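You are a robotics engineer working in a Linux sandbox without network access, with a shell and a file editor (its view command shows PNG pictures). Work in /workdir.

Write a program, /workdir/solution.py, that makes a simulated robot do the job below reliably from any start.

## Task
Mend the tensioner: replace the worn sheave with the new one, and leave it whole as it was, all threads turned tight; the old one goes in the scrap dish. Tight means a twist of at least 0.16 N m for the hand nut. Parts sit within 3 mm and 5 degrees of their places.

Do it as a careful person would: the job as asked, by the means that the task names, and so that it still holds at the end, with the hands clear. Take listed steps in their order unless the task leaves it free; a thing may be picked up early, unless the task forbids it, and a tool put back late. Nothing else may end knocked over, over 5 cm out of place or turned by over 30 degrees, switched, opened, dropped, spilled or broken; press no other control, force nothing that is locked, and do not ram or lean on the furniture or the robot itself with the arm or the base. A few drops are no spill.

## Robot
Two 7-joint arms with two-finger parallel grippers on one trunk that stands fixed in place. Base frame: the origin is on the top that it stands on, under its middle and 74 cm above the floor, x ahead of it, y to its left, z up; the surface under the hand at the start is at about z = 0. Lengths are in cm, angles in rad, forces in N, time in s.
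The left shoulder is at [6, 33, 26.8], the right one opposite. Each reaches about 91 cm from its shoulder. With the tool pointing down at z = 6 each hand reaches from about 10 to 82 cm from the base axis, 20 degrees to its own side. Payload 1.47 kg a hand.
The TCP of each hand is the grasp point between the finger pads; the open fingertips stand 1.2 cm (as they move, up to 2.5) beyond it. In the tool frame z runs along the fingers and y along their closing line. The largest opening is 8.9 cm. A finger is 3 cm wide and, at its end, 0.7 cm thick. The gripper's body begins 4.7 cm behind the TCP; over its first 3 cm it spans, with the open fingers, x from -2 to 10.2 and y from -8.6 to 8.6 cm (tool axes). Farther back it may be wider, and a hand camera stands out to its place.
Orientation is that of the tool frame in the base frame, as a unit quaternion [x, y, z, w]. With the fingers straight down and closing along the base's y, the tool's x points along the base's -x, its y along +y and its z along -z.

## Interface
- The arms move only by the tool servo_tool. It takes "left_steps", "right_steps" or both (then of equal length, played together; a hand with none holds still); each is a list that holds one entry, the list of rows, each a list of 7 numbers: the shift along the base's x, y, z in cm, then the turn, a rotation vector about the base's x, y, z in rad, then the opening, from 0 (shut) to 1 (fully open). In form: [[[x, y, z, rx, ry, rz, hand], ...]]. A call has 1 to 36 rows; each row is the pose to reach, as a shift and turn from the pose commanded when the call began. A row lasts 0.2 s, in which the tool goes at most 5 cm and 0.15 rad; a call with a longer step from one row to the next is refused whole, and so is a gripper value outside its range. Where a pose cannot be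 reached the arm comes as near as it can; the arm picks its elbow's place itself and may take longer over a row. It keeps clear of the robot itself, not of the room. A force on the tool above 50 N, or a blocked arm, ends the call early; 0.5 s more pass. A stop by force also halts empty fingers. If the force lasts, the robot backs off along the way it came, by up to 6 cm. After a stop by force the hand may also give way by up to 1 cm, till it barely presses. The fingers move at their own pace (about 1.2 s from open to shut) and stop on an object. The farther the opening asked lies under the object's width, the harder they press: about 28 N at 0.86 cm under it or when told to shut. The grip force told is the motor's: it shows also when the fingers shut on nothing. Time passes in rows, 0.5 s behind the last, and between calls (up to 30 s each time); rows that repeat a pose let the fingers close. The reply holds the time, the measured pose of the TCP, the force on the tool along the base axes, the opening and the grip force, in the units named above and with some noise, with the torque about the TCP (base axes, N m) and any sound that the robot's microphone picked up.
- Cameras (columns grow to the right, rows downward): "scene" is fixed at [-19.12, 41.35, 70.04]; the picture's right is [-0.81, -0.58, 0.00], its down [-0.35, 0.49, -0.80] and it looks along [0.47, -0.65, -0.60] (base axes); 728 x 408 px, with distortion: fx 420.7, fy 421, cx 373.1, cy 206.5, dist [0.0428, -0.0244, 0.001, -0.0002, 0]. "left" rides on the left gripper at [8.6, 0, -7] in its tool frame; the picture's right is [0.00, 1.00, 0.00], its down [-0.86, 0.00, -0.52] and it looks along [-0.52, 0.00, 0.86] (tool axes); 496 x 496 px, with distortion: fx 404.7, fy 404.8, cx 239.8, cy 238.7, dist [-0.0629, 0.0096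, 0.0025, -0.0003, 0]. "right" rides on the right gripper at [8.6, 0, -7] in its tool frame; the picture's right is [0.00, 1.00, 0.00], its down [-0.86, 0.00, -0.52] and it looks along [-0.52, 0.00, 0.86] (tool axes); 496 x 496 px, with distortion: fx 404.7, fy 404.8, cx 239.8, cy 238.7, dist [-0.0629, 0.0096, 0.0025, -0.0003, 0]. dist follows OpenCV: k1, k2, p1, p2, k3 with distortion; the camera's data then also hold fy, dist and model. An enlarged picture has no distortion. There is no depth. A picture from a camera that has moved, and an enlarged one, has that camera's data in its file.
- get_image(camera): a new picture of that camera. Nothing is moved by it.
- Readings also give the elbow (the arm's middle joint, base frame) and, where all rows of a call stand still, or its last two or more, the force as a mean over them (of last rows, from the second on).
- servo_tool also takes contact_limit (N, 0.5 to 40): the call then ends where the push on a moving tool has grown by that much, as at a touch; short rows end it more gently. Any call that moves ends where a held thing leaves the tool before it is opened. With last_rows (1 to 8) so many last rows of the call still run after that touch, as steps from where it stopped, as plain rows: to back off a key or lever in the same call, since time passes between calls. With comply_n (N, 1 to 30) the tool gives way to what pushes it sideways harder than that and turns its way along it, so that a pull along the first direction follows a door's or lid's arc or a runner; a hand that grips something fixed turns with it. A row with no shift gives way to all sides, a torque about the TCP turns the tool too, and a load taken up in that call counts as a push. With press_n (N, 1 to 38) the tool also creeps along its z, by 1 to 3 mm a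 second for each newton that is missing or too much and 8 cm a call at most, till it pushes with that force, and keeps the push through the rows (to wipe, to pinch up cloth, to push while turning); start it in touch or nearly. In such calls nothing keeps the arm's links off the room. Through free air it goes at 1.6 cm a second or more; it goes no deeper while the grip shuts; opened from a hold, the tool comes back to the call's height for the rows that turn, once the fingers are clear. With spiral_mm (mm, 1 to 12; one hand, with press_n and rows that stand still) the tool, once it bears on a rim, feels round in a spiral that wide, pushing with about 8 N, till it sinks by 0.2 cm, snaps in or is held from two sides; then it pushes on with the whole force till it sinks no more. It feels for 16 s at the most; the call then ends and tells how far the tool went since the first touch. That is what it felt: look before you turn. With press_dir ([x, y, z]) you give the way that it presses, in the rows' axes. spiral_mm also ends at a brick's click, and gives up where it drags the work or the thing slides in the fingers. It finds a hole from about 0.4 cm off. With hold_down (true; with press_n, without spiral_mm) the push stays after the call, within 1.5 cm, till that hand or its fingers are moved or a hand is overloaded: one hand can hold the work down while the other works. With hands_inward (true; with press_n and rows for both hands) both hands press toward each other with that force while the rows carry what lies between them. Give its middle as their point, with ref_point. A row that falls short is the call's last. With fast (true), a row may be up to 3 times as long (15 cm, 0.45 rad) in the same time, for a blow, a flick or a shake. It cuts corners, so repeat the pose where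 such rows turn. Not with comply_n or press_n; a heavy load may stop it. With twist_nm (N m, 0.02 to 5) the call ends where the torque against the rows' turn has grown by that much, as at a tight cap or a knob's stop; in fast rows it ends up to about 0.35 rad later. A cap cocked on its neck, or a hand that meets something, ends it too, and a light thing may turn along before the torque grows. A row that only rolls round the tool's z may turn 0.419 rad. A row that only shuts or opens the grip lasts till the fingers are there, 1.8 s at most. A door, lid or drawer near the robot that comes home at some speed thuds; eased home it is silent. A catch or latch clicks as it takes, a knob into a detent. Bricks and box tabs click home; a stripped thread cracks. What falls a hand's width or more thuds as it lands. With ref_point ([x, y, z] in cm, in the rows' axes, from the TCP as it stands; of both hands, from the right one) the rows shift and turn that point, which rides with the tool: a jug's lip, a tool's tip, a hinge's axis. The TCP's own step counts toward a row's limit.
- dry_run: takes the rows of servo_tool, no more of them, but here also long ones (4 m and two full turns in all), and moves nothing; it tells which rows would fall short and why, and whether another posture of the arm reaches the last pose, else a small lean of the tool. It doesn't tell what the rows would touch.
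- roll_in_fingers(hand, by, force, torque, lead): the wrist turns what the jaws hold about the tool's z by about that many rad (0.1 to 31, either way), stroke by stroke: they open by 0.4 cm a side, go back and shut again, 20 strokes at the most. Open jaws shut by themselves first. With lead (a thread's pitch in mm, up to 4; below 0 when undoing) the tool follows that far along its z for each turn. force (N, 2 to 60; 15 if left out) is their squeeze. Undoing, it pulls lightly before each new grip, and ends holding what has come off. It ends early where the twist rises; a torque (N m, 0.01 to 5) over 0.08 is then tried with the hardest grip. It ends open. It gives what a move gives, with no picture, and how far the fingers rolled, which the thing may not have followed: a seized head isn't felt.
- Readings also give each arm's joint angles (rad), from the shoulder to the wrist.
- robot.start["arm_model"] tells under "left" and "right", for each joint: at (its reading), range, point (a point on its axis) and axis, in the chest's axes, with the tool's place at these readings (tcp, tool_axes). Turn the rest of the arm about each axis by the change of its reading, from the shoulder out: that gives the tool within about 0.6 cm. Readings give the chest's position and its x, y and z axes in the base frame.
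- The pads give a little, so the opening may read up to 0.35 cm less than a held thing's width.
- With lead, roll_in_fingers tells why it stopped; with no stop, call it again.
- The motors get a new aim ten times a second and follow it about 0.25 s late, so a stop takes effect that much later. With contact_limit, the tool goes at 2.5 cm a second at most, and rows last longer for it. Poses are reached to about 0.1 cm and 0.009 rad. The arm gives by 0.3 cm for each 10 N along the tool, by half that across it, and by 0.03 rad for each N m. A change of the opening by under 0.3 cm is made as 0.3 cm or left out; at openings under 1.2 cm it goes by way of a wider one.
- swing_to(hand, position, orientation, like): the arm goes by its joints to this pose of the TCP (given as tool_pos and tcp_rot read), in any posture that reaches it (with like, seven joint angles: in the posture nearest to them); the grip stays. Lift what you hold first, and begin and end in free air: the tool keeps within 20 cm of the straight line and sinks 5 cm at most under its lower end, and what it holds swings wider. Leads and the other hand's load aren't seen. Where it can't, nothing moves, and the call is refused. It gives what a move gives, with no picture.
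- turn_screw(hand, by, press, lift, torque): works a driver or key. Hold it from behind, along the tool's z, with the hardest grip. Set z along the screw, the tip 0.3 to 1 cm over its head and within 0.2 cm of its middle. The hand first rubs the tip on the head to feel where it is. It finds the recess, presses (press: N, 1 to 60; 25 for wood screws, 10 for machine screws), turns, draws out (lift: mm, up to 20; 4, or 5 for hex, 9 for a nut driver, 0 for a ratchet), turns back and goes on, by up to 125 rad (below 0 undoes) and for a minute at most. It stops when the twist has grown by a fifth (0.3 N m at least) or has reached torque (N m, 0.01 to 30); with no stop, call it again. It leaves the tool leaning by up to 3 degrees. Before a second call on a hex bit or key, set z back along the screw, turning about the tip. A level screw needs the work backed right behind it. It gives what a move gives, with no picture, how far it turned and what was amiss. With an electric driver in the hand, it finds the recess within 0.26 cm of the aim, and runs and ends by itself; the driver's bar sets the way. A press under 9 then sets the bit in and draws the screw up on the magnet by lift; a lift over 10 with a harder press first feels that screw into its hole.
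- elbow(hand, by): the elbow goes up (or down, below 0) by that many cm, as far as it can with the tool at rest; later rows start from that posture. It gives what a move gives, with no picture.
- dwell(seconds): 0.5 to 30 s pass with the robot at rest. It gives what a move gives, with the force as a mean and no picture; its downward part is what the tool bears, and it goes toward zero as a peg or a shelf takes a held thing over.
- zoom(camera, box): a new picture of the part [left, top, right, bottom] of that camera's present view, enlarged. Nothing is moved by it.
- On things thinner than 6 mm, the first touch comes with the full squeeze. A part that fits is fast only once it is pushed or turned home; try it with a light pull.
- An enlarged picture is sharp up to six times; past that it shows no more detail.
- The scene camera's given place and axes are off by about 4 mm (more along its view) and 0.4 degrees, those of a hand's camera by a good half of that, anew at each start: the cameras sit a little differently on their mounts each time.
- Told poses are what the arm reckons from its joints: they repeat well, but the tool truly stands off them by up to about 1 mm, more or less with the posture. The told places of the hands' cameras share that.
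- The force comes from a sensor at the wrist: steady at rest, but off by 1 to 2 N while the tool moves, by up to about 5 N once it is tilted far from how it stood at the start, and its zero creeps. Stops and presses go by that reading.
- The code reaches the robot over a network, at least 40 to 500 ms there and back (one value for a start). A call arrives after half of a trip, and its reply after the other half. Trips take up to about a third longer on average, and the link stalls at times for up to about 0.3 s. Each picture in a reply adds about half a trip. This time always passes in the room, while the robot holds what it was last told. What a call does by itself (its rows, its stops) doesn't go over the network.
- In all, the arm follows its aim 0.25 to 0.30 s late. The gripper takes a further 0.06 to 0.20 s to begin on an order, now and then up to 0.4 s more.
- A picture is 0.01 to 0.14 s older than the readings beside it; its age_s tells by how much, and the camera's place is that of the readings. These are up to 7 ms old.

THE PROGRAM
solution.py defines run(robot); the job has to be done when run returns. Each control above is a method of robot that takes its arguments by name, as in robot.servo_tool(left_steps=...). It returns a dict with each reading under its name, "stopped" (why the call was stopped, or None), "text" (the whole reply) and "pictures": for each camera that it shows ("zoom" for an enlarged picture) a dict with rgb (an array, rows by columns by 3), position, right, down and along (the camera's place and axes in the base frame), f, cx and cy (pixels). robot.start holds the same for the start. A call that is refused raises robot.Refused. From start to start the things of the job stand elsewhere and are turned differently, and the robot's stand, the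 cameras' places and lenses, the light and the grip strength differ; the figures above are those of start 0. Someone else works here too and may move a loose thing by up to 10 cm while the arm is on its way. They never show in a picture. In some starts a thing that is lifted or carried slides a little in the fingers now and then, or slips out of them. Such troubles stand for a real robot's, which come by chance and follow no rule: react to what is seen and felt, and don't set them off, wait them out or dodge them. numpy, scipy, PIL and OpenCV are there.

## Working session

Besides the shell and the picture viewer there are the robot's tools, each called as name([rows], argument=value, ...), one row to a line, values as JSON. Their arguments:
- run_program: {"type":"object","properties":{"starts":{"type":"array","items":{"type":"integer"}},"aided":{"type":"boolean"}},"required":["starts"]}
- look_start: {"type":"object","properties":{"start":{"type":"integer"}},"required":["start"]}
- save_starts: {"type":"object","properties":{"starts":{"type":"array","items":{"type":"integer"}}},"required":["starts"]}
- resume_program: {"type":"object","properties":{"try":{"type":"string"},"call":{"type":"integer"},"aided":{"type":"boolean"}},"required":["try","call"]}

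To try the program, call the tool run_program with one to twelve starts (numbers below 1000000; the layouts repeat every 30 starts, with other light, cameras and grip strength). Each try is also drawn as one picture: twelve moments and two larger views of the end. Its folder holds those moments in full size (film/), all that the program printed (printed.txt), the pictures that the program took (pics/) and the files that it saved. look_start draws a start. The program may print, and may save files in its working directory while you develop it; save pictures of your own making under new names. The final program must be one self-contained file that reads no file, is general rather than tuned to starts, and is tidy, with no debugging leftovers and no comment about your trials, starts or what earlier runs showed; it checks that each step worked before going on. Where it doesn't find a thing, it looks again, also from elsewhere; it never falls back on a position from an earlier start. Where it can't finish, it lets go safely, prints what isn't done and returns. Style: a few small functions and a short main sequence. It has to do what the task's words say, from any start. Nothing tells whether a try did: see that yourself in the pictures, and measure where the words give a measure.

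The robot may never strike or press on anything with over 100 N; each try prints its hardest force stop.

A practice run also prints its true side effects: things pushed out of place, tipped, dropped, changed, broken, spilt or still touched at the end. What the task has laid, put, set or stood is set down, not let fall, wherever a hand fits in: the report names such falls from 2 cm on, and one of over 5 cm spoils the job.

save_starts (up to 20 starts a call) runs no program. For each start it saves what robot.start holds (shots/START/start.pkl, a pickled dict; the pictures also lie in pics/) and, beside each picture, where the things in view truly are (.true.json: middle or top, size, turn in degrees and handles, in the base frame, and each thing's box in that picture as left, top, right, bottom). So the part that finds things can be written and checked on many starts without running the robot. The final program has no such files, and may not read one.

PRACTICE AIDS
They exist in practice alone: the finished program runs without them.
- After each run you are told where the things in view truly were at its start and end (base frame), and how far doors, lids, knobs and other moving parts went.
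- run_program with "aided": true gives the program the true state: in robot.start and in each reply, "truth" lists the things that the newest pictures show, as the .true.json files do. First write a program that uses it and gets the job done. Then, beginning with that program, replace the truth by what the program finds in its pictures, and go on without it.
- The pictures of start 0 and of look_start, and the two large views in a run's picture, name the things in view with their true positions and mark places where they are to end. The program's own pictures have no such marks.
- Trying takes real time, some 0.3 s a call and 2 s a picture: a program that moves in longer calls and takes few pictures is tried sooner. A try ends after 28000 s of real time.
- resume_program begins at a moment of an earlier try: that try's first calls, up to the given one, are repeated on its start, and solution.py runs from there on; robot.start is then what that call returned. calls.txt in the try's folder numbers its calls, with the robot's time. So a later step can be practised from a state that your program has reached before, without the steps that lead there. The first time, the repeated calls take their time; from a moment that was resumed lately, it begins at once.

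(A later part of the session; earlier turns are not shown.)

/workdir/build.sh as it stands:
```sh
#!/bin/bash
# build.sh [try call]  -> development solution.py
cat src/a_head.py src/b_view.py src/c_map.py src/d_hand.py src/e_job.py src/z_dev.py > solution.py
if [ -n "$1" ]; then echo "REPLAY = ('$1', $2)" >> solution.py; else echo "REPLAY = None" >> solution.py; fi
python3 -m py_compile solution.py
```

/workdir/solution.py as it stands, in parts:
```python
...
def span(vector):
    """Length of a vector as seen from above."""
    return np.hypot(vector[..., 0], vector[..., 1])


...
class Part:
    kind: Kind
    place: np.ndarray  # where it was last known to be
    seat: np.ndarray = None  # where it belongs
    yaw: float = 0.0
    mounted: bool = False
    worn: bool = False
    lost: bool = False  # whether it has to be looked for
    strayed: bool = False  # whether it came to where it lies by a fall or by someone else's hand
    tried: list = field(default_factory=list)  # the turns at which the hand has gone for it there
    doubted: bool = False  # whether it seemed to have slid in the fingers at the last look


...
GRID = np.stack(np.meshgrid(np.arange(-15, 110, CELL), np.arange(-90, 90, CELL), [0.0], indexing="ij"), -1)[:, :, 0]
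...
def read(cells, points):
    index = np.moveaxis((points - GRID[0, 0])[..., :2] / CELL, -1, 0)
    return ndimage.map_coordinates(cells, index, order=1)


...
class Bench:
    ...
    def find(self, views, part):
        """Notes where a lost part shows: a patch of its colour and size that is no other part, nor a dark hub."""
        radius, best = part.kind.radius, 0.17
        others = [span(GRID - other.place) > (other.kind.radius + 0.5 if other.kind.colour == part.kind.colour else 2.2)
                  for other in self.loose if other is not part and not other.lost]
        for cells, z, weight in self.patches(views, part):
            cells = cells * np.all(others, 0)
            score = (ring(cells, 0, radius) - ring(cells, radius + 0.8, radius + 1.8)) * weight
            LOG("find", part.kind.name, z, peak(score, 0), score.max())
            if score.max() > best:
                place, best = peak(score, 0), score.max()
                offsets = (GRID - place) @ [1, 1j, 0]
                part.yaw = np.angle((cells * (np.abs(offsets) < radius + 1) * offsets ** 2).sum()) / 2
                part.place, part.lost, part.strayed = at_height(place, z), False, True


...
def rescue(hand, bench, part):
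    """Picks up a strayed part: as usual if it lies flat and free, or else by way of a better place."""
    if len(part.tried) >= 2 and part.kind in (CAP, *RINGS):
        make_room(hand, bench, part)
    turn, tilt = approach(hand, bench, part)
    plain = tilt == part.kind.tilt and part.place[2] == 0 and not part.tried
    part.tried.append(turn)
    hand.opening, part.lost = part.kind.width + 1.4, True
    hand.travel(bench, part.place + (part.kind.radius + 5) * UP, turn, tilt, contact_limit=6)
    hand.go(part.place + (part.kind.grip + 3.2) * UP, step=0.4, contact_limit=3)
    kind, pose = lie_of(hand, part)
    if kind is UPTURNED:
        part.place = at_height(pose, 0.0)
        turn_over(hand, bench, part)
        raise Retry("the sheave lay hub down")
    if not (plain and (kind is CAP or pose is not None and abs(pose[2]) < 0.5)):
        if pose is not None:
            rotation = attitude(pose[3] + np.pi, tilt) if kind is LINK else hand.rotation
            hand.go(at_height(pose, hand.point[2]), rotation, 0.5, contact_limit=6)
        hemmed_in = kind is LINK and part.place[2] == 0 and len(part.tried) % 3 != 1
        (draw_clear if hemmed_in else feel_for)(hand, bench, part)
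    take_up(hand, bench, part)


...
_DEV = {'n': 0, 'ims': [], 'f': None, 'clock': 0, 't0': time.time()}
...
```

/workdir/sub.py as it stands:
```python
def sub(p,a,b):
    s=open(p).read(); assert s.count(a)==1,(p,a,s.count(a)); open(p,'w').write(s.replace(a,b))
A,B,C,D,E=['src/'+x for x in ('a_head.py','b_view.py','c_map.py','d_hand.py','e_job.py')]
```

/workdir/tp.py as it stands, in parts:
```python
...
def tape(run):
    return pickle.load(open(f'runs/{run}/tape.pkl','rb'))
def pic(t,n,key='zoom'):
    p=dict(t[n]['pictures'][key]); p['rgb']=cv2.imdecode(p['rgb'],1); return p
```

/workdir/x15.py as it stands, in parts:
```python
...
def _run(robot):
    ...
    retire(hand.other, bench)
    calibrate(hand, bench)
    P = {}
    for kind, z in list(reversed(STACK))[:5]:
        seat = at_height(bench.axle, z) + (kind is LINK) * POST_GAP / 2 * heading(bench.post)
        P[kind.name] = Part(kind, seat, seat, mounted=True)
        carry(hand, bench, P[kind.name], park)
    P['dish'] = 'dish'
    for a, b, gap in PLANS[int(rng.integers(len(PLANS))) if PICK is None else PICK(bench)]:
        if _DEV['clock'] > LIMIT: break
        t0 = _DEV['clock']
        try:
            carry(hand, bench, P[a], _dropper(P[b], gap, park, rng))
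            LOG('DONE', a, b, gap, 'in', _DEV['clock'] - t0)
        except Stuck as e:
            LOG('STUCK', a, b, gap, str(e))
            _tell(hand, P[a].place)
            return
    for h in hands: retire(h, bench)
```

```bash
cd /workdir; for r in runs/050*; do echo == $r; grep -E "DONE|STUCK|INJECT|TRUTH|drawn|RETRY|felt|CRASH|Error|make room|its limit" $r/log.txt | cut -c1-150; done
```

```text
== runs/050_start0
[213 399s 1032r] INJECT link by cap gap -1.4 [25.14  0.68  0.  ]
   TRUTH line sheave [31.5, 4.5, 0.9] tilt 0 yaw -27.0
   TRUTH guard link [24.7, 1.3, 1.6] tilt 32 yaw -59.0
   TRUTH thread cap [25.4, 0.0, 0.8] tilt 0 yaw -85.0
[218 406s 1047r] RETRY the link slipped out of the fingers [25.15  0.65  1.87]
[269 481s 1160r] felt [25.    0.43  0.81] [-0.2 -0.1  0. ]
[273 491s 1181r] RETRY the fingers missed the link [24.95  0.52  4.03]
[438 715s 1515r] STUCK link cap -1.4 can't find the link
   TRUTH line sheave [31.5, 4.5, 0.9] tilt 0 yaw -27.0
   TRUTH guard link [24.6, 1.2, 1.9] tilt 90 yaw -151.0
   TRUTH thread cap [25.3, 0.2, 0.8] tilt 0 yaw -84.0
== runs/050_start13
[155 229s 607r] RETRY the nut slipped out of the fingers [44.95 21.98  3.6 ]
[202 297s 777r] felt [42.52 16.52 -0.15] [ 0.  -0.2  0.5]
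[206 302s 790r] RETRY the fingers missed the nut [42.44 16.53  2.99]
[253 368s 917r] felt [42.01 16.48  0.76] [0.2 0.1 0.4]
[289 440s 1041r] felt [53.45 28.02 -0.44] [ 0.2 -0.3  0.8]
[350 564s 1270r] RETRY the spacer slipped out of the fingers [38.55 -0.61  8.03]
[422 673s 1443r] INJECT cap by sheave gap 0.1 [36.85 10.39  0.  ]
   TRUTH new sheave [36.0, 19.6, 0.9] tilt 0 yaw 6.0
   TRUTH line sheave [42.0, 9.0, 0.9] tilt 0 yaw -38.0
   TRUTH guard link [27.1, 6.0, 0.4] tilt 0 yaw -103.0
   TRUTH thread cap [36.8, 10.3, 0.8] tilt 0 yaw -84.0
[427 678s 1453r] RETRY the cap slipped out of the fingers [36.79 10.32  2.27]
[480 751s 1572r] RETRY the fingers missed the cap [36.88 10.99  3.9 ]
[529 816s 1676r] felt [36.87 10.26  0.91] [ 0.4 -0.8  0.2]
[546 846s 1730r] DONE cap sheave 0.1 in 192.1
[555 863s 1763r] INJECT cap by link gap 0.1 [27.51  8.2   0.  ]
   TRUTH guard link [27.1, 6.0, 0.4] tilt 0 yaw -103.0
   TRUTH thread cap [27.5, 8.3, 0.8] tilt 0 yaw -112.0
[570 889s 1807r] DONE cap link 0.1 in 42.2
[579 907s 1837r] INJECT nut by sheave gap 0.1 [35.82  8.17  0.  ]
   TRUTH line sheave [42.0, 9.0, 0.9] tilt 0 yaw -38.0
   TRUTH guard link [27.1, 6.0, 0.4] tilt 0 yaw -103.0
   TRUTH hand nut [35.9, 8.1, 0.7] tilt 0 yaw 180.0
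[584 912s 1847r] RETRY the nut slipped out of the fingers [35.84  8.16  2.3 ]
[640 993s 2040r] DONE nut sheave 0.1 in 104.4
[648 1009s 2079r] RETRY the spacer slipped out of the fingers [46.51 15.17  3.43]
[697 1078s 2234r] felt [49.43 39.01  0.02] [-0.5 -0.1  0.4]
[701 1083s 2243r] RETRY the fingers missed the spacer [49.45 39.02  3.16]
[748 1150s 2359r] felt [49.5  39.01  0.01] [-0.2 -0.2  0.6]
[752 1155s 2368r] RETRY the fingers missed the spacer [49.5  39.01  3.15]
[798 1217s 2468r] felt [49.56 38.96  0.05] [ 0.1 -0.3  0.2]
[802 1223s 2479r] RETRY the fingers missed the spacer [49.46 38.96  3.14]
[849 1288s 2601r] felt [49.54 39.02 -0.  ] [-0.1 -0.1  0.3]
[853 1293s 2615r] RETRY the fingers missed the spacer [49.49 39.06  3.2 ]
[899 1356s 2754r] felt [49.52 38.91  0.03] [-0.3 -0.4  0.6]
[903 1361s 2769r] RETRY the fingers missed the spacer [49.48 38.94  3.2 ]
[950 1428s 2931r] felt [49.52 39.01  0.02] [ 0.1 -0.1  0.4]
[954 1433s 2948r] RETRY the fingers missed the spacer [49.49 39.03  3.18]
[1000 1496s 3102r] felt [49.49 38.95  0.05] [-0.3 -0.4  0.6]
[1004 1500s 3111r] RETRY the fingers missed the spacer [49.45 38.96  3.18]
[1051 1567s 3241r] felt [56.51 41.01  0.02] [-0.1 -0.3  0.9]
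[1055 1572s 3251r] RETRY the fingers missed the spacer [56.48 40.98  3.21]
[1103 1640s 3365r] felt [56.53 41.03  0.06] [-0.4 -0.2  0.9]
[1107 1646s 3373r] RETRY the fingers missed the spacer [56.47 41.03  3.16]
[1154 1713s 3489r] felt [56.45 41.03  0.04] [-0.1 -0.2  0.7]
[1158 1718s 3505r] RETRY the fingers missed the spacer [56.49 41.05  3.17]
[1205 1785s 3661r] felt [56.53 40.96  0.06] [-0.2 -0.3  0.9]
[1209 1790s 3672r] RETRY the fingers missed the spacer [56.5  41.08  3.13]
[1256 1857s 3794r] felt [56.5  40.94  0.02] [-0.1  0.1  0.4]
[1260 1862s 3802r] RETRY the fingers missed the spacer [56.49 40.96  3.18]
[1307 1929s 3901r] felt [56.04 40.99  0.04] [0.6 0.  0.8]
[1311 1934s 3909r] RETRY the fingers missed the spacer [55.99 41.01  3.22]
[1311 1934s 3909r] STUCK spacer sheave 0.1 the spacer can't be brought to its place
   TRUTH hand nut [57.0, 34.5, 0.7] tilt 0 yaw -145.0
   TRUTH thread cap [56.0, 41.1, 0.8] tilt 0 yaw -82.0
== runs/050_start6
[244 433s 1091r] INJECT sheave by nut gap -3.0 [ 53.97 -46.8    0.  ]
   TRUTH line sheave [54.1, -46.7, 1.9] tilt 13 yaw -1.0
   TRUTH hand nut [51.0, -48.0, 0.7] tilt 3 yaw 17.0
[250 441s 1107r] RETRY the sheave slipped out of the fingers [ 57.82 -50.69   7.46]
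[302 518s 1226r] felt [ 56.06 -47.55   1.46] [ 0.1 -0.2  0.8]
[334 578s 1333r] DONE sheave nut -3.0 in 171.4
[344 597s 1362r] INJECT link by dish gap 0.1 [ 33.18 -43.04   0.  ]
   TRUTH guard link [33.3, -42.0, 0.4] tilt 0 yaw -180.0
   TRUTH scrap dish [24.0, -45.0, 1.5] tilt 0 yaw -90.0
[349 603s 1372r] RETRY the link slipped out of the fingers [ 33.16 -43.     3.26]
[405 674s 1482r] RETRY the fingers missed the link [ 33.19 -42.06   5.89]
[454 742s 1591r] felt [ 33.23 -38.07   2.88] [-0.2 -0.2  0.5]
[458 747s 1599r] RETRY the fingers missed the link [ 33.2  -38.01   6.08]
[508 813s 1705r] felt [ 33.26 -46.1    2.87] [-0.4 -0.3  0.6]
[512 818s 1711r] RETRY the fingers missed the link [ 33.17 -46.02   6.06]
[560 884s 1808r] felt [ 33.19 -42.07   2.88] [-0.5 -0.5  0.6]
[564 889s 1814r] RETRY the fingers missed the link [ 33.22 -42.08   6.06]
[613 955s 1935r] felt [ 33.19 -38.02   2.88] [-0.7 -0.3  0.7]
[617 960s 1946r] RETRY the fingers missed the link [ 33.18 -38.     6.05]
[667 1026s 2084r] felt [ 33.2  -46.03   2.85] [-0.4  0.   0.8]
[671 1032s 2101r] RETRY the fingers missed the link [ 33.12 -46.03   6.04]
[719 1097s 2241r] felt [ 33.15 -42.08   2.86] [-0.6  0.3  0.8]
[723 1102s 2249r] RETRY the fingers missed the link [ 33.2  -42.03   6.06]
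[772 1169s 2368r] felt [ 33.23 -38.09   2.88] [-0.8  0.2  0.6]
[776 1173s 2375r] RETRY the fingers missed the link [ 33.14 -38.09   6.06]
[826 1240s 2488r] felt [ 33.32 -46.03   2.89] [-0.4  0.4  0.8]
[830 1245s 2497r] RETRY the fingers missed the link [ 33.22 -45.99   6.03]
[878 1310s 2628r] felt [ 33.2  -41.98   2.89] [-0.6  0.4  0.3]
[882 1315s 2636r] RETRY the fingers missed the link [ 33.16 -41.97   6.04]
[931 1382s 2794r] felt [ 33.22 -38.11   2.89] [-1.1  0.7  0.7]
[935 1387s 2806r] RETRY the fingers missed the link [ 33.17 -38.08   6.05]
[985 1454s 2972r] felt [ 33.23 -46.13   2.89] [-0.9  1.1  0.4]
[989 1458s 2984r] RETRY the fingers missed the link [ 33.18 -46.11   5.99]
[1037 1523s 3142r] felt [ 33.26 -42.01   2.88] [-0.6  0.5  0.3]
[1041 1528s 3153r] RETRY the fingers missed the link [ 33.25 -42.     6.06]
[1041 1528s 3153r] STUCK link dish 0.1 the link can't be brought to its place
   TRUTH guard link [33.3, -42.0, 0.4] tilt 0 yaw -180.0
   TRUTH scrap dish [24.0, -45.0, 1.5] tilt 0 yaw -90.0
== runs/050_start9
[216 351s 931r] INJECT nut by link gap -1.0 [39.61 -4.15  0.  ]
   TRUTH guard link [37.5, -4.6, 0.4] tilt 0 yaw -171.0
   TRUTH hand nut [39.9, -4.2, 1.1] tilt 31 yaw 67.0
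[221 356s 942r] RETRY the nut slipped out of the fingers [39.6  -4.14  1.32]
[271 422s 1052r] RETRY the nut isn't where it was [40.46 -4.1   3.48]
[318 495s 1162r] felt [40.09 -4.15  0.54] [0.3 0.  0.7]
[343 542s 1250r] DONE nut link -1.0 in 213.8
[352 558s 1275r] INJECT cap by nut gap 0.1 [63.42 22.52  0.  ]
   TRUTH line sheave [55.6, 15.0, 0.9] tilt 0 yaw 169.0
   TRUTH hand nut [66.0, 22.6, 0.7] tilt 0 yaw 56.0
   TRUTH thread cap [63.0, 23.2, 1.1] tilt 44 yaw -156.0
[357 564s 1286r] RETRY the cap slipped out of the fingers [63.39 22.52  1.88]
[438 699s 1500r] DONE cap nut 0.1 in 156.3
[447 715s 1530r] INJECT spacer by sheave gap -2.5 [53.98 17.72  0.  ]
   TRUTH brass spacer [54.2, 17.6, 1.4] tilt 0 yaw -176.0
   TRUTH line sheave [55.6, 15.0, 0.9] tilt 0 yaw 169.0
[452 721s 1540r] RETRY the spacer slipped out of the fingers [54.01 17.66  2.09]
[501 788s 1654r] felt [54.16 17.72  0.83] [ 0.5 -0.2  0.3]
[535 846s 1755r] DONE spacer sheave -2.5 in 147.4
[544 863s 1782r] INJECT nut by sheave gap -3.2 [55.53 18.04  0.  ]
   TRUTH line sheave [55.6, 15.0, 0.9] tilt 0 yaw 169.0
   TRUTH hand nut [55.6, 18.1, 1.8] tilt 13 yaw 49.0
[549 869s 1795r] RETRY the nut slipped out of the fingers [55.57 18.06  2.26]
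[596 933s 1914r] felt [56.01 18.4   1.54] [ 0.5 -0.3  0.3]
[622 984s 2035r] DONE nut sheave -3.2 in 137.8
[634 1007s 2104r] INJECT link by sheave gap -2.0 [53.15 18.13  0.  ]
   TRUTH line sheave [55.6, 15.0, 0.9] tilt 0 yaw 169.0
   TRUTH guard link [53.2, 18.2, 1.3] tilt 0 yaw -53.0
[639 1012s 2126r] RETRY the link slipped out of the fingers [53.18 18.17  1.99]
[689 1081s 2260r] felt [53.32 18.24  1.66] [ 0.2 -0.1  0.2]
[693 1085s 2268r] RETRY the fingers missed the link [53.27 18.24  4.8 ]
[742 1153s 2387r] felt [56.5  20.72  0.7 ] [ 0.2 -0.1  0.9]
[745 1157s 2397r] drawn [3.18 2.43 0.  ] [54.04 23.91  0.85] [0.3 0.  0.2] 2.79 None
[760 1186s 2448r] DONE link sheave -2.0 in 201.5
```

```bash
cd /workdir && cat tp.py; sed -n '/DONE cap link/,$p' runs/050_start13/log.txt | grep -v -E "suits|find spacer (9.4|8.5)" | cut -c1-190 | head -90; echo; sed -n '/INJECT/,$p' runs/050_start0/log.txt | cut -c1-190
```

```text
import pickle, cv2, numpy as np
from PIL import Image
def tape(run):
    return pickle.load(open(f'runs/{run}/tape.pkl','rb'))
def pic(t,n,key='zoom'):
    p=dict(t[n]['pictures'][key]); p['rgb']=cv2.imdecode(p['rgb'],1); return p
[570 889s 1807r] DONE cap link 0.1 in 42.2
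[570 889s 1807r] travel left [55.52 34.52  3.5 ] 0.4 0.0 [26 26 26 22] [ 0.09  0.17 -0.23  2.36  0.06  0.61  0.25]
[573 894s 1814r] measure nut [55.43 34.47 -0.01  0.  ] 0.9 off [-0.09 -0.05 -0.01]
[573 894s 1814r] collar 0.53
[574 897s 1818r] grasp [-0.01  0.02 -0.09] [ 0.  -0.6 -0.5] None
[575 899s 1821r] shut 3.35 [-0.05  0.01  0.01] [-0.2 -0.2 -0.1]
[575 899s 1822r] travel left [35.82  8.17  3.61] 0.8 0.0 [4 4 4 4 4 4 4 4 4 4 4 4 4 4 4 4 4] [ 0.11  0.41 -0.14  2.15  0.09  0.59  0.34]
[579 907s 1837r] INJECT nut by sheave gap 0.1 [35.82  8.17  0.  ]
   TRUTH line sheave [42.0, 9.0, 0.9] tilt 0 yaw -38.0
   TRUTH guard link [27.1, 6.0, 0.4] tilt 0 yaw -103.0
   TRUTH hand nut [35.9, 8.1, 0.7] tilt 0 yaw 180.0
[584 912s 1847r] RETRY the nut slipped out of the fingers [35.84  8.16  2.3 ]
[587 916s 1855r] travel left [36.   7.5 42.5] 0.0 0.0 [22 22 22 25 27 32 37 42] [ 0.54 -0.03  0.15  2.52  0.01  0.64  0.79]
[625 959s 1950r] find nut 13.0 [29. -8.  0.] 0.06
[625 959s 1951r] find nut 12.1 [28.5 -8.   0. ] 0.05
[625 959s 1951r] find nut 11.2 [28.5 -9.   0. ] 0.08
[625 959s 1951r] find nut 0.0 [36.  8.  0.] 0.7
[625 959s 1951r] approach [-1.45  1.4  -0.45  0.94  0.8   0.   -0.17  0.8   0.62  0.3   0.8   0.9 ]
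[625 959s 1951r] travel left [36.   8.   6.7] 0.8 0.0 [43 37 32 27 25 22 22 22] [ 0.65 -0.2   0.05  1.61  0.01  1.73 -0.01]
[630 973s 1986r] measure nut [35.9   8.12  0.07  0.  ] 0.85 off [-0.1   0.12  0.07]
[630 973s 1986r] measure nut [35.9   8.11  0.07  0.  ] 0.85 off [-0.1   0.11 -0.93]
[632 974s 1990r] measure nut [35.87  8.1  -0.01  0.  ] 0.85 off [-0.13  0.1  -0.01]
[632 974s 1990r] collar 0.61
[633 978s 1997r] grasp [0.   0.01 0.01] [ 0.1 -0.3 -0.2] None
[634 979s 2002r] shut 3.35 [ 0.01 -0.01  0.02] [ 0.3 -0.5  0.2]
[634 979s 2002r] spot nut [57.  34.5  0. ] 0.69 1.3 1.3
[634 979s 2002r] travel left [57.   34.5   3.62] 0.69 0.0 [4 4 4 4 4 5 5 5 5 5 5 4 4 4 4 4 4] [ 0.52  0.15  0.17  2.55 -0.04  0.44  0.83]
[638 990s 2036r] laid [ 0.01  0.05 -0.  ] [ 0.2 -0.2  0.1] 3.35 stopped in row 25 (left hand): the force on the tool changed by as muc
[640 993s 2040r] DONE nut sheave 0.1 in 104.4
[640 993s 2040r] travel left [43.52 37.47  3.35] 1.2 0.62 [26 26 26 24 18 18 18 18 18] [ 0.16  0.38 -0.19  2.08  0.11  0.68  0.62]
[644 1000s 2054r] measure spacer [43.44 37.35 -0.18  0.  ] 0.7 off [-0.08 -0.12 -0.18]
[645 1003s 2061r] grasp [-0.02 -0.01  0.01] [ 0.2 -0.3  0. ] None
[646 1004s 2067r] shut 2.15 [-0.03 -0.01 -0.  ] [ 0.  -0.3  0. ]
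[646 1004s 2067r] travel left [46.1  13.02  3.45] 1.2 0.62 [3 3 3 3 3 3 3 3 3 3 3 3 3] [ 0.14  0.16 -0.    2.57 -1.13  0.69  2.45]
[648]   >> stopped in row 6 (left hand): the held thing left the tool; the commanded pose is now the measured one
[648 1009s 2079r] RETRY the spacer slipped out of the fingers [46.51 15.17  3.43]
[651 1013s 2091r] travel left [51.  18.  42.5] 0.0 0.0 [29 29 29 29 31 32 33 33 33 36 39 42] [ 0.39  0.11  0.27  2.38 -0.95  0.83  2.17]
[690 1057s 2204r] find spacer 0.0 [49.5 39.   0. ] 0.49
[690 1057s 2204r] approach [ 1.76 -0.2  -0.45  1.82  0.6   0.    2.44  1.    0.62  1.57  1.    0.9 ]
[690 1057s 2205r] travel left [49.5 39.   6.1] 1.0 0.62 [42 39 36 33 32 30 29 26 23 22 18 18 18] [ 0.27  0.09  0.05  1.29 -0.01  1.76  0.  ]
[696 1074s 2228r] measure spacer [49.91 38.77  0.34  0.  ] 0.27 off [ 0.41 -0.23  0.34]
[696 1074s 2228r] measure spacer [49.88 38.73  0.01  0.  ] 0.23 off [ 0.38 -0.27 -0.99]
[697 1078s 2234r] felt [49.43 39.01  0.02] [-0.5 -0.1  0.4]
[698 1079s 2235r] grasp [ 0.01  0.   -0.02] [ 0.1 -0.1 -0.2] None
[699 1081s 2239r] shut 1.6 [ 0.    0.   -0.02] [ 0.   0.  -0.1]
[701 1083s 2243r] RETRY the fingers missed the spacer [49.45 39.02  3.16]
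[702 1084s 2245r] travel left [49.5 39.  42.5] 0.0 0.0 [18 18 18 18 21 25 30 34 38 42] [ 0.04  0.13  0.01  2.48 -1.18  0.62  2.2 ]
[741 1129s 2328r] find spacer 0.0 [49.5 39.   0. ] 0.67
[741 1129s 2328r] approach [ 1.61 -0.4  -0.45  1.22 -0.4   0.   -1.26 -0.4   0.62 -3.47 -0.4   0.9 ]
[741 1129s 2328r] travel left [49.5 39.   6.1] -0.4 -0.45 [43 35 34 28 26 26] [ 0.06 -0.04 -0.19  1.45 -0.01  1.74  0.  ]
[747 1145s 2352r] measure spacer [49.76 38.93 -0.19  0.  ] 0.41 off [ 0.26 -0.07 -0.19]
[747 1145s 2352r] measure spacer [50.67 38.7   0.74  0.  ] 0.33 off [ 1.17 -0.3  -0.26]
[748 1150s 2359r] felt [49.5  39.01  0.01] [-0.2 -0.2  0.6]
[749 1150s 2360r] grasp [ 0.    0.   -0.02] [ 0.   0.2 -0.1] None
[750 1152s 2364r] shut 1.6 [-0.01  0.   -0.02] [-0.2  0.2 -0.3]
[752 1155s 2368r] RETRY the fingers missed the spacer [49.5  39.01  3.15]
[753 1156s 2370r] travel left [49.5 39.  42.5] 0.0 0.0 [26 26 27 33 35 42] [ 0.13  0.46 -0.23  1.9  -0.05  1.22 -0.33]
[791 1198s 2438r] find spacer 0.0 [49.5 39.   0. ] 0.66
[791 1198s 2438r] approach [ 0.45 -1.8  -0.45  1.69  1.    0.    2.44  1.    0.62  1.57  1.    0.9 ]
[791 1198s 2438r] travel left [49.5 39.   6.1] 1.0 0.62 [42 38 34 30 26 22 18 18 18 18] [ 0.05 -0.05 -0.18  1.46 -0.01  1.74  0.01]
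[797 1212s 2461r] measure spacer [49.68 38.82  0.07  0.  ] 0.21 off [ 0.18 -0.18  0.07]
[797 1212s 2461r] measure spacer [49.63 38.76 -0.28  0.  ] 0.2 off [ 0.13 -0.24 -1.28]
[798 1217s 2468r] felt [49.56 38.96  0.05] [ 0.1 -0.3  0.2]
[799 1218s 2470r] grasp [-0.04  0.05 -0.06] [ 0.1 -0.1 -0.6] None
[800 1220s 2474r] shut 1.6 [-0.04  0.02 -0.06] [ 0.1  0.  -0.3]
[802 1223s 2479r] RETRY the fingers missed the spacer [49.46 38.96  3.14]
[803 1224s 2480r] travel left [49.5 39.  42.5] 0.0 0.0 [18 18 18 18 21 25 30 34 38 42] [ 0.    0.13  0.04  2.47 -1.17  0.63  2.2 ]
[842 1268s 2563r] find spacer 0.0 [49.5 39.   0. ] 0.59
[842 1268s 2563r] approach [ 1.61 -0.4  -0.45  1.22 -0.4   0.   -1.26 -0.4   0.62 -3.47 -0.4   0.9 ]
[842 1268s 2563r] travel left [49.5 39.   6.1] -0.4 -0.45 [42 35 34 28 26 26] [ 0.04 -0.04 -0.17  1.44 -0.01  1.75  0.  ]
[848 1283s 2590r] measure spacer [49.83 38.87 -0.17  0.  ] 0.46 off [ 0.33 -0.13 -0.17]
[848 1283s 2590r] measure spacer [49.91 38.85 -0.08  0.  ] 0.42 off [ 0.41 -0.15 -1.08]
[849 1288s 2601r] felt [49.54 39.02 -0.  ] [-0.1 -0.1  0.3]
[850 1289s 2604r] grasp [-0.01  0.01 -0.02] [ 0.1  0.2 -0.4] None
[851 1290s 2610r] shut 1.6 [-0.02  0.01 -0.02] [ 0.   0.  -0.4]
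[853 1293s 2615r] RETRY the fingers missed the spacer [49.49 39.06  3.2 ]
[854 1294s 2617r] travel left [49.5 39.  42.5] 0.0 0.0 [26 26 27 33 35 42] [ 0.1   0.46 -0.19  1.9  -0.07  1.22 -0.31]
[892 1337s 2703r] find spacer 0.0 [49.5 39.   0. ] 0.67
[892 1337s 2703r] approach [ 0.45 -1.8  -0.45  1.69  1.    0.    2.44  1.    0.62  1.57  1.    0.9 ]
[892 1337s 2703r] travel left [49.5 39.   6.1] 1.0 0.62 [42 38 34 30 26 22 18 18 18 18] [ 0.03 -0.04 -0.15  1.44 -0.01  1.74  0.01]
[898 1351s 2742r] measure spacer [49.6  38.7  -0.61  0.  ] 0.3 off [ 0.1  -0.3  -0.61]
[898 1351s 2742r] measure spacer [49.6  38.7  -0.59  0.  ] 0.27 off [ 0.1  -0.3  -1.59]
[899 1356s 2754r] felt [49.52 38.91  0.03] [-0.3 -0.4  0.6]
[900 1357s 2756r] grasp [-0.08  0.12 -0.06] [0.2 0.  0. ] None
[901 1359s 2762r] shut 1.6 [-0.02  0.01  0.04] [0.  0.1 0. ]
[903 1361s 2769r] RETRY the fingers missed the spacer [49.48 38.94  3.2 ]
[904 1362s 2771r] travel left [49.5 39.  42.5] 0.0 0.0 [18 18 18 18 21 25 30 34 38 42] [-0.04  0.13  0.08  2.47 -1.17  0.63  2.19]
[943 1407s 2891r] find spacer 0.0 [49.5 39.   0. ] 0.67
[943 1407s 2891r] approach [ 1.61 -0.4  -0.45  1.22 -0.4   0.   -1.26 -0.4   0.62 -3.47 -0.4   0.9 ]
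[943 1407s 2891r] travel left [49.5 39.   6.1] -0.4 -0.45 [42 35 34 28 26 26] [ 0.02 -0.05 -0.15  1.45 -0.01  1.74  0.01]

[213 399s 1032r] INJECT link by cap gap -1.4 [25.14  0.68  0.  ]
   TRUTH line sheave [31.5, 4.5, 0.9] tilt 0 yaw -27.0
   TRUTH guard link [24.7, 1.3, 1.6] tilt 32 yaw -59.0
   TRUTH thread cap [25.4, 0.0, 0.8] tilt 0 yaw -85.0
[218 406s 1047r] RETRY the link slipped out of the fingers [25.15  0.65  1.87]
[221 410s 1054r] travel left [25.5  1.5 42.5] 0.0 0.0 [22 22 22 22 22 23 24 26 28 31 34 37 40 42] [ 0.73 -0.06  0.3   2.57  0.03  0.62  1.53]
[261 460s 1130r] find link 12.1 [ 24.  -16.5   0. ] 0.0
[261 460s 1130r] find link 11.2 [ 24.5 -14.    0. ] 0.0
[261 460s 1131r] find link 0.0 [25.   0.5  0. ] 0.21
[261 460s 1131r] suits left [25.   0.5  0. ] 2.21 2.25
[261 460s 1131r] approach [ 0.11 -1.51 -0.45  1.6   1.63  0.   -1.39  1.63  0.62 -4.68 -1.51  0.9 ]
[261 460s 1131r] travel left [25.   0.5  9.6] 1.63 0.0 [42 40 37 35 32 30 27 25 24 23 22 22 22 22] [ 0.96 -0.28  0.04  1.69  0.01  1.74 -0.02]
[268 477s 1154r] measure link [24.86  0.98  0.81  0.59] 0.5 off [-0.14  0.48  0.81]
[268 477s 1155r] measure link [24.83  0.94  0.94  0.56] 0.48 off [-0.17  0.44 -0.06]
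[269 481s 1160r] felt [25.    0.43  0.81] [-0.2 -0.1  0. ]
[270 482s 1163r] grasp [-0.01  0.    0.1 ] [-0.4  0.1  1.6] None
[271 488s 1176r] shut 2.35 [-0.01 -0.01  0.11] [ 0.  -0.7  1.7]
[273 491s 1181r] RETRY the fingers missed the link [24.95  0.52  4.03]
[274 492s 1183r] travel left [25.5  1.5 42.5] 0.0 0.0 [22 22 22 22 22 22 24 25 28 31 34 37 40 42] [ 0.71 -0.02  0.34  2.57  0.01  0.61  1.62]
[314 543s 1262r] find link 12.1 [ 24. -14.   0.] 0.0
[314 543s 1262r] find link 11.2 [ 24. -14.   0.] 0.0
[314 543s 1263r] find link 0.0 [24.   1.5  0. ] 0.08
[314 543s 1263r] travel left [40.5 15.  42.5] 0.0 0.0 [42 42 42 42 42 42 42 42 42 42 42 42 42] [ 0.92 -0.28  0.07  1.68  0.02  1.74 -0.02]
[352 592s 1334r] find link 12.1 [ 29.  -18.5   0. ] 0.0
[352 592s 1334r] find link 11.2 [ 25. -14.   0.] 0.0
[352 592s 1335r] find link 0.0 [23.5  1.   0. ] 0.07
[352 592s 1335r] travel left [34.42 38.76 42.5 ] 0.0 0.0 [42 42 42 42 42 42 42 42 42 42 42 42 42 42 42 42] [ 0.71 -0.22 -0.19  1.62 -0.04  1.74  0.04]
[355 599s 1343r] travel right [25.5  1.5 42.5] 0.0 0.0 [43 43 43 43 43 43 43 43 43 43 43 43 43 43 43 43 43 43 43 43 43 43 43 43 43 43 43 43 43 43 43 43 43 43 43 43 43 43 43 43 43 43 43 43 43
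[398 660s 1430r] find link 12.1 [ 24.5 -15.    0. ] 0.0
[398 660s 1430r] find link 11.2 [ 23.5 -17.5   0. ] 0.0
[398 660s 1430r] find link 0.0 [24.   1.5  0. ] 0.08
[398 660s 1430r] travel right [ 46.5 -48.   42.5] 0.0 0.0 [43 43 43 43 43 43 43 43 43 43 43 43 43 43 43 43 43 43 43 43 43 43 43 43 43 43 43 43 43 43 43 43 42] [ 0.92 -0.19  0.12  1.6   0.02 
[438 715s 1514r] find link 12.1 [ 29.5 -10.    0. ] 0.07
[438 715s 1514r] find link 11.2 [ 30. -10.   0.] 0.07
[438 715s 1515r] find link 0.0 [23.5  5.   0. ] 0.1
[438 715s 1515r] STUCK link cap -1.4 can't find the link
   TRUTH line sheave [31.5, 4.5, 0.9] tilt 0 yaw -27.0
   TRUTH guard link [24.6, 1.2, 1.9] tilt 90 yaw -151.0
   TRUTH thread cap [25.3, 0.2, 0.8] tilt 0 yaw -84.0
```

```bash
cd /workdir && grep -n -E "spot cap|laid" runs/050_start13/log.txt | cut -c1-120 | head -30; cat > v1.py <<'EOF'
from tp import *
t=tape('050_start13')
zs=[n for n in range(649,698) if 'zoom' in t[n].get('pictures',{})]
print(zs)
ims=[cv2.resize(pic(t,n)['rgb'],(400,400)) for n in zs]
while len(ims)%5: ims.append(ims[0]*0)
Image.fromarray(np.vstack([np.hstack(ims[i:i+5]) for i in range(0,len(ims),5)])).save('tmp/v1.png')
EOF
python3 v1.py
```

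```text
15:[97 113s 207r] spot cap [34.5  6.   0. ] 0.69 1.77 1.77
17:[100 122s 228r] laid [-0.02  0.03  0.22] [-0.1  0.3  0.3] 1.6 stopped in row 24 (left hand): the force on the tool ch
68:[261 384s 949r] laid [-0.    0.02 -0.23] [-0.1 -0.2  0.7] 3.48 stopped in row 27 (left hand): the force on the tool c
79:[279 419s 1011r] laid [-0.   -0.04 -0.19] [ 0.  -0.2  0.7] 3.4 stopped in row 25 (left hand): the force on the tool c
86:[296 457s 1075r] laid [-0.    0.   -0.56] [-0.1 -0.2  0.6] 3.33 stopped in row 29 (left hand): the force on the tool 
95:[312 486s 1124r] laid [ 0.02  0.02 -0.02] [-0.5 -0.3  0.5] 3.4 stopped in row 25 (left hand): the force on the tool c
103:[327 516s 1180r] laid [-0.   -0.04  0.39] [-0.4 -0.1  0.6] 2.8 stopped in row 22 (left hand): the force on the tool 
112:[340 543s 1234r] laid [ 0.07 -0.01  0.01] [-0.5 -0.3  0.3] 3.4 stopped in row 25 (left hand): the force on the tool 
136:[410 652s 1410r] laid [ 0.02 -0.03  0.  ] [ 0.2 -0.5  0.4] 2.15 stopped in row 24 (left hand): the force on the tool
181:[532 820s 1684r] spot cap [55.5 25.5  0. ] 0.69 1.57 1.57
183:[536 828s 1700r] laid [ 0.01 -0.    0.84] [ 0.2 -0.6  0.2] 1.6 stopped in row 19 (left hand): the force on the tool 
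187:[542 837s 1713r] spot cap [55.5 25.5  0. ] 0.69 1.57 1.57
188:[544 844s 1727r] laid [ 0.08 -0.02 -0.  ] [ 0.5 -0.5  0. ] 1.55 stopped in row 25 (left hand): the force on the tool
199:[560 869s 1773r] spot cap [55.5 25.5  0. ] 0.69 1.57 1.57
201:[564 878s 1790r] laid [ 0.04 -0.    0.97] [ 0.1 -0.2 -0.1] 1.6 stopped in row 19 (left hand): the force on the tool 
202:[564 878s 1790r] spot cap [49.5 39.   0. ] 0.29 0.61 0.98
204:[568 886s 1804r] laid [ 0.09 -0.05  0.94] [ 0.2 -0.3  0.2] 1.6 stopped in row 18 (left hand): the force on the tool 
234:[638 990s 2036r] laid [ 0.01  0.05 -0.  ] [ 0.2 -0.2  0.1] 3.35 stopped in row 25 (left hand): the force on the tool
[663, 666, 669, 672, 675, 678, 681, 684, 696]
```

View /workdir/tmp/v1.png

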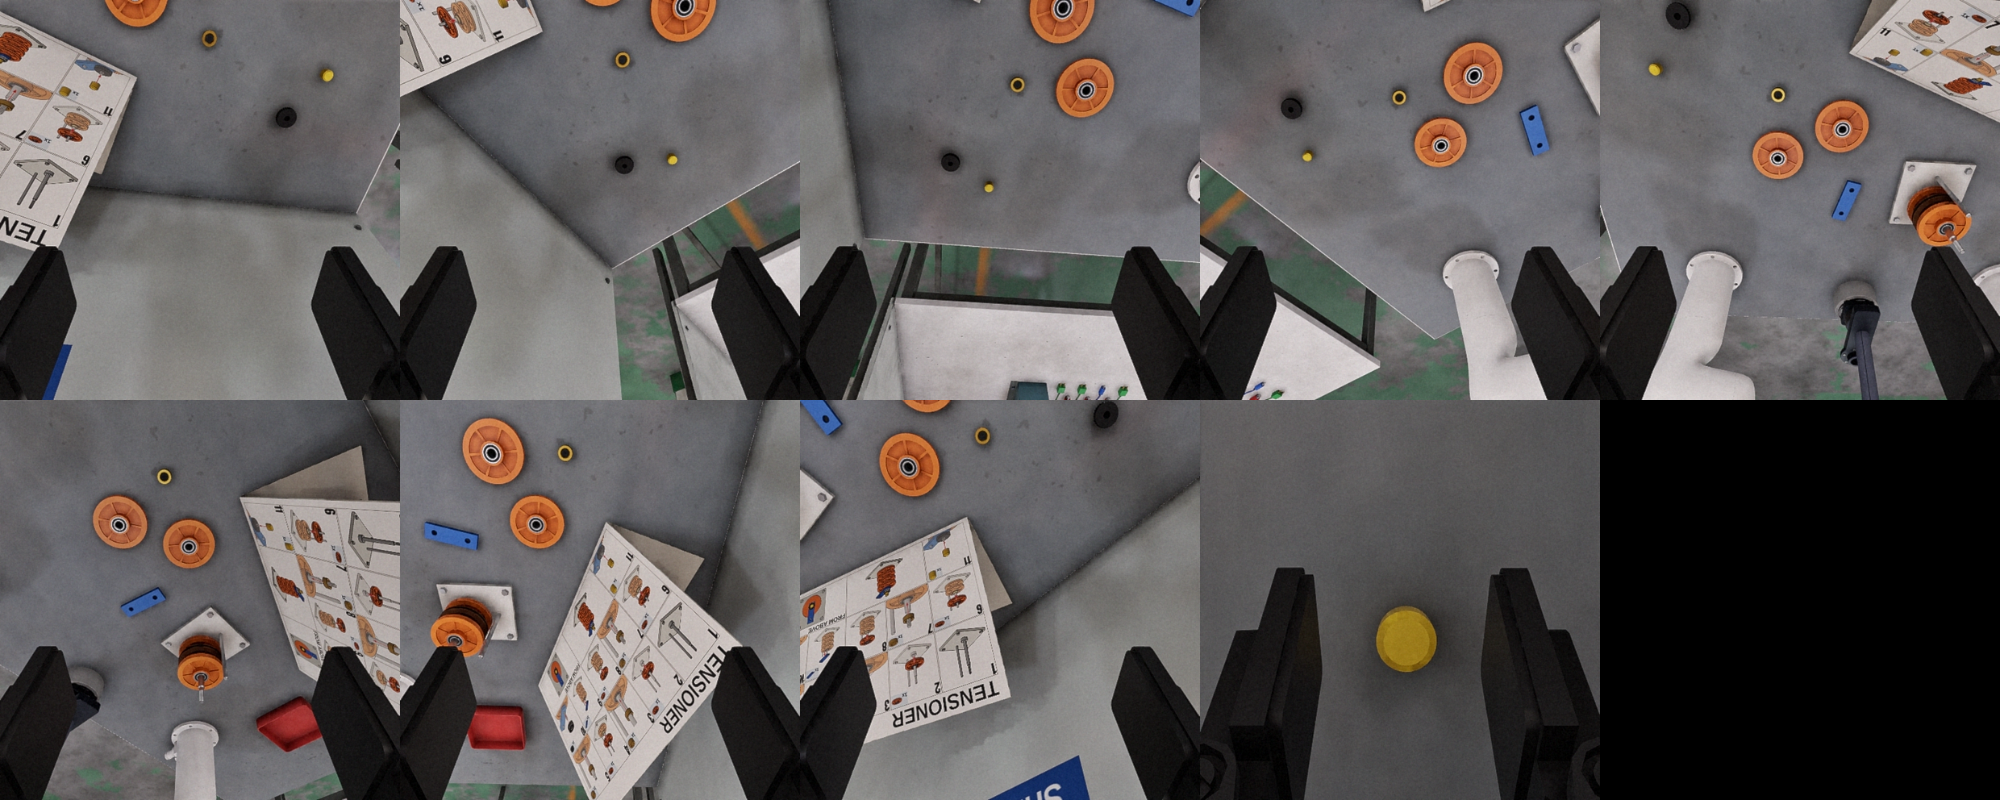

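```bash
cd /workdir && cat > ed53.py <<'EOF'
from sub import *
sub(A, '''    doubted: bool = False''', '''    visited: list = field(default_factory=list)  # the places at which it was taken to have strayed
    doubted: bool = False''')
sub(C, '''        """Notes where a lost part shows: a patch of its colour and size that is no other part, nor a dark hub."""
        radius, best = part.kind.radius, 0.17
''', '''        """Notes where a lost part shows: a patch of its colour and size that is no other part, nor a dark hub.

        A patch counts for less with each time that the hand has gone for it, since it may be something else.
        """
        radius, best = part.kind.radius, 0.0
        trust = 0.6 ** sum(span(GRID - place) < radius + 2 for place in part.visited)
''')
sub(C, '''            if score.max() > best:
''', '''            score *= (score > 0.17) * trust
            if score.max() > best:
''')
sub(E, '''    part.tried.append(turn)
    hand.opening, part.lost''', '''    part.tried.append(turn)
    part.visited.append(part.place)
    hand.opening, part.lost''')
EOF
PYTHONPATH=. python3 ed53.py && python3 - <<'EOF'
s=open('/workdir/x15.py').read()
s=s.replace("for a, b, gap in PLANS","for a, b, gap, *flags in PLANS").replace("        t0 = _DEV['clock']\n","""        t0 = _DEV['clock']
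        _FLAGS[:] = flags
        if 'caplost' in flags: P['cap'].lost = True
""")
s+='''
_FLAGS = []
_recover = recover
def recover(hand, bench, part):
    _recover(hand, bench, part)
    if 'room' in _FLAGS and not part.tried:
        part.tried = [0.0, 0.1]; _FLAGS.remove('room')
'''
open('/workdir/x15.py','w').write(s)
EOF
cat > x15a.py <<'EOF'
LIMIT = 1000
PICK = lambda bench: 2 if bench.axle[0] > 45 else 0 if bench.axle[0] > 25 and bench.axle[1] > -12 else 1 if bench.axle[1] > -12 else 3
PLANS = [[('cap', 'sheave', 0.1, 'room'), ('spacer', 'sheave', 0.1, 'caplost'), ('nut', 'link', 0.1, 'room'), ('spacer', 'nut', 0.1)],
         [('spacer', 'link', 0.3, 'caplost'), ('nut', 'sheave', 0.1, 'room'), ('sheave', 'link', -3.0), ('link', 'nut', -2.5), ('sheave', 'cap', -1.5)],
         [('spacer', 'cap', 0.1), ('cap', 'link', 0.3, 'room'), ('sheave', 'cap', -1.5), ('nut', 'cap', -0.8)],
         [('cap', 'sheave', -2.0), ('spacer', 'sheave', -2.5, 'room'), ('link', 'spacer', -1.0), ('sheave', 'spacer', -2.5), ('spacer', 'link', 0.1)]]
EOF
./build.sh && cat x15.py x15a.py >> solution.py && python3 -m py_compile solution.py
```

```text
(no output)
```

run_program(starts=[13,6,9,0], aided=true)

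```text
start 13: the program ran to its end; ended at 1162 s after 756 calls; force stops 0; side effects: none; picture: runs/051_start13/film.png
truly, at the start (base frame, cm): line sheave middle [28.0, -10.0, 3.1], turned -90.0 degrees; new sheave middle [36.0, 19.6, 0.9], turned 6.0 degrees; line sheave middle [28.0, -10.0, 8.5], turned -90.0 degrees; line sheave middle [28.0, -10.0, 11.2], turned -90.0 degrees; guard link middle [30.8, -10.0, 12.4], turned -90.0 degrees; hand nut middle [28.0, -10.0, 13.7], turned -90.0 degrees; thread cap middle [28.0, -10.0, 15.3], turned -90.0 degrees; worn sheave middle [28.0, -10.0, 5.8], turned -90.0 degrees; scrap dish inside top [29.0, -45.0, 0.4], turned -90.0 degrees; leaflet middle [56.1, -13.4, 13.3], turned -109.0 degrees
truly, at the end (base frame, cm): line sheave middle [28.0, -10.0, 3.1], turned -90.0 degrees; new sheave middle [36.0, 19.6, 0.9], turned 6.0 degrees; line sheave middle [28.0, -10.0, 8.5], turned -90.0 degrees; brass spacer middle [59.9, 39.1, 0.5], turned 106.0 degrees; line sheave middle [48.1, 34.6, 0.9], turned 20.0 degrees; guard link middle [26.9, -25.5, 0.4], turned -75.0 degrees; hand nut middle [45.0, 24.0, 0.7], turned 54.0 degrees; thread cap middle [55.5, 27.0, 0.8], turned -43.0 degrees; worn sheave middle [28.0, -10.0, 5.8], turned -90.0 degrees; scrap dish inside top [29.0, -45.0, 0.4], turned -90.0 degrees
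Trying again: the cap slipped out of the fingers.
Trying again: the spacer slipped out of the fingers.
Trying again: the fingers missed the spacer.
Trying again: the fingers missed the spacer.
Trying again: the fingers missed the spacer.
Trying again: the nut slipped out of the fingers.
Trying again: the fingers missed the link.
Trying again: the fingers missed the link.

start 6: the program ran to its end; ended at 1052 s after 672 calls; force stops 0; side effects: none; picture: runs/051_start6/film.png
truly, at the start (base frame, cm): line sheave middle [23.0, -10.0, 3.1], turned -90.0 degrees; new sheave middle [26.2, 15.3, 0.9], turned -123.0 degrees; line sheave middle [23.0, -10.0, 8.5], turned -90.0 degrees; line sheave middle [23.0, -10.0, 11.2], turned -90.0 degrees; guard link middle [25.8, -10.0, 12.4], turned -90.0 degrees; hand nut middle [23.0, -10.0, 13.7], turned -90.0 degrees; thread cap middle [23.0, -10.0, 15.3], turned -90.0 degrees; worn sheave middle [23.0, -10.0, 5.8], turned -90.0 degrees; scrap dish inside top [24.0, -45.0, 0.4], turned -90.0 degrees; leaflet middle [51.1, -2.4, 13.3], turned -91.0 degrees; scrap dish middle [24.0, -45.0, 1.5], turned -90.0 degrees
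truly, at the end (base frame, cm): line sheave middle [23.0, -10.0, 3.1], turned -90.0 degrees; new sheave middle [26.2, 15.3, 0.9], turned -123.0 degrees; line sheave middle [23.0, -10.0, 8.5], turned -90.0 degrees; brass spacer middle [34.6, -58.5, 0.5], turned 158.0 degrees; line sheave middle [40.5, -48.0, 0.9], turned -168.0 degrees; guard link middle [54.1, -38.9, 0.4], turned 146.0 degrees; hand nut middle [52.5, -48.0, 0.7], turned 15.0 degrees; thread cap middle [27.0, 6.0, 0.8], turned -83.0 degrees; worn sheave middle [23.0, -10.0, 5.8], turned -90.0 degrees; scrap dish inside top [24.0, -45.0, 0.4], turned -90.0 degrees
Trying again: the spacer slipped out of the fingers.
Trying again: the fingers missed the spacer.
Trying again: the fingers missed the spacer.
Trying again: the fingers missed the spacer.
Trying again: the fingers missed the spacer.
Trying again: the fingers missed the link.
Trying again: the fingers missed the link.

start 9: the program ran to its end; ended at 843 s after 557 calls; force stops 0; side effects: none; picture: runs/051_start9/film.png
truly, at the start (base frame, cm): line sheave middle [55.0, 2.0, 3.1], turned -180.0 degrees; new sheave middle [76.8, -6.9, 0.9], turned 23.0 degrees; line sheave middle [55.0, 2.0, 8.5], turned -180.0 degrees; line sheave middle [55.0, 2.0, 11.2], turned -180.0 degrees; guard link middle [55.0, -0.8, 12.4], turned -180.0 degrees; hand nut middle [55.0, 2.0, 13.7], turned -180.0 degrees; thread cap middle [55.0, 2.0, 15.3], turned -180.0 degrees; worn sheave middle [55.0, 2.0, 5.8], turned -180.0 degrees; scrap dish inside top [20.0, 1.0, 0.4], turned -180.0 degrees; scrap dish middle [20.0, 1.0, 1.5], turned -180.0 degrees
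truly, at the end (base frame, cm): line sheave middle [55.0, 2.0, 3.1], turned -180.0 degrees; new sheave middle [76.8, -6.9, 0.9], turned 23.0 degrees; line sheave middle [55.0, 2.0, 8.5], turned -180.0 degrees; brass spacer middle [39.1, 4.4, 0.5], turned 149.0 degrees; line sheave middle [51.1, 14.9, 0.9], turned 149.0 degrees; guard link middle [43.5, -0.9, 0.4], turned -178.0 degrees; hand nut middle [62.9, 21.0, 0.7], turned -42.0 degrees; thread cap middle [66.0, 14.3, 0.8], turned 165.0 degrees; worn sheave middle [55.0, 2.0, 5.8], turned -180.0 degrees; scrap dish inside top [20.0, 1.0, 0.4], turned -180.0 degrees
Trying again: the spacer slipped out of the fingers.
Trying again: the sheave slipped out of the fingers.
Trying again: the fingers missed the sheave.
Trying again: the nut slipped out of the fingers.

start 0: the program ran to its end; ended at 2987 s after 1786 calls; force stops 0; side effects: none; picture: runs/051_start0/film.png
truly, at the start (base frame, cm): line sheave middle [28.0, -15.0, 3.1], turned -90.0 degrees; new sheave middle [13.4, 5.4, 0.9], turned 66.0 degrees; line sheave middle [28.0, -15.0, 8.5], turned -90.0 degrees; line sheave middle [28.0, -15.0, 11.2], turned -90.0 degrees; guard link middle [30.8, -15.0, 12.4], turned -90.0 degrees; hand nut middle [28.0, -15.0, 13.7], turned -90.0 degrees; thread cap middle [28.0, -15.0, 15.3], turned -90.0 degrees; worn sheave middle [28.0, -15.0, 5.8], turned -90.0 degrees; scrap dish inside top [29.0, -50.0, 0.4], turned -90.0 degrees; scrap dish middle [29.0, -50.0, 1.5], turned -90.0 degrees; leaflet middle [51.3, -17.0, 13.3], turned -90.0 degrees
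truly, at the end (base frame, cm): line sheave middle [28.0, -15.0, 3.1], turned -90.0 degrees; new sheave middle [13.4, 5.4, 0.9], turned 66.0 degrees; line sheave middle [28.0, -15.0, 8.5], turned -90.0 degrees; brass spacer middle [58.3, -62.1, 1.4], turned -118.0 degrees; line sheave middle [55.5, -61.5, 0.9], turned -137.0 degrees; guard link middle [55.5, 30.0, 0.4], turned -58.0 degrees; hand nut middle [54.0, 20.9, 0.7], turned 142.0 degrees; thread cap middle [37.5, 16.0, 0.8], turned -108.0 degrees; worn sheave middle [28.0, -15.0, 5.8], turned -90.0 degrees; scrap dish inside top [29.0, -50.0, 0.4], turned -90.0 degrees; leaflet middle [51.3, -17.0, 13.3], turned -90.0 degrees
Trying again: the spacer slipped out of the fingers.
Trying again: the fingers missed the spacer.
Trying again: the fingers missed the spacer.
Trying again: the fingers missed the spacer.
Trying again: the fingers missed the spacer.
Trying again: the fingers missed the spacer.
Trying again: the fingers missed the spacer.
Trying again: the fingers missed the spacer.
Trying again: the fingers missed the spacer.
Trying again: the fingers missed the spacer.
Trying again: the fingers missed the spacer.
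Trying again: the fingers missed the spacer.
Trying again: the fingers missed the spacer.
Trying again: the fingers missed the spacer.
Trying again: the fingers missed the spacer.
Trying again: the fingers missed the spacer.
Trying again: the fingers missed the spacer.
Trying again: the fingers missed the spacer.
Trying again: the fingers missed the spacer.
Trying again: the fingers missed the spacer.
Trying again: the fingers missed the spacer.
Trying again: the fingers missed the spacer.
Trying again: the fingers missed the spacer.
Trying again: the fingers missed the spacer.
Trying again: the fingers missed the spacer.
Trying again: the fingers missed the spacer.
Trying again: the fingers missed the spacer.
```

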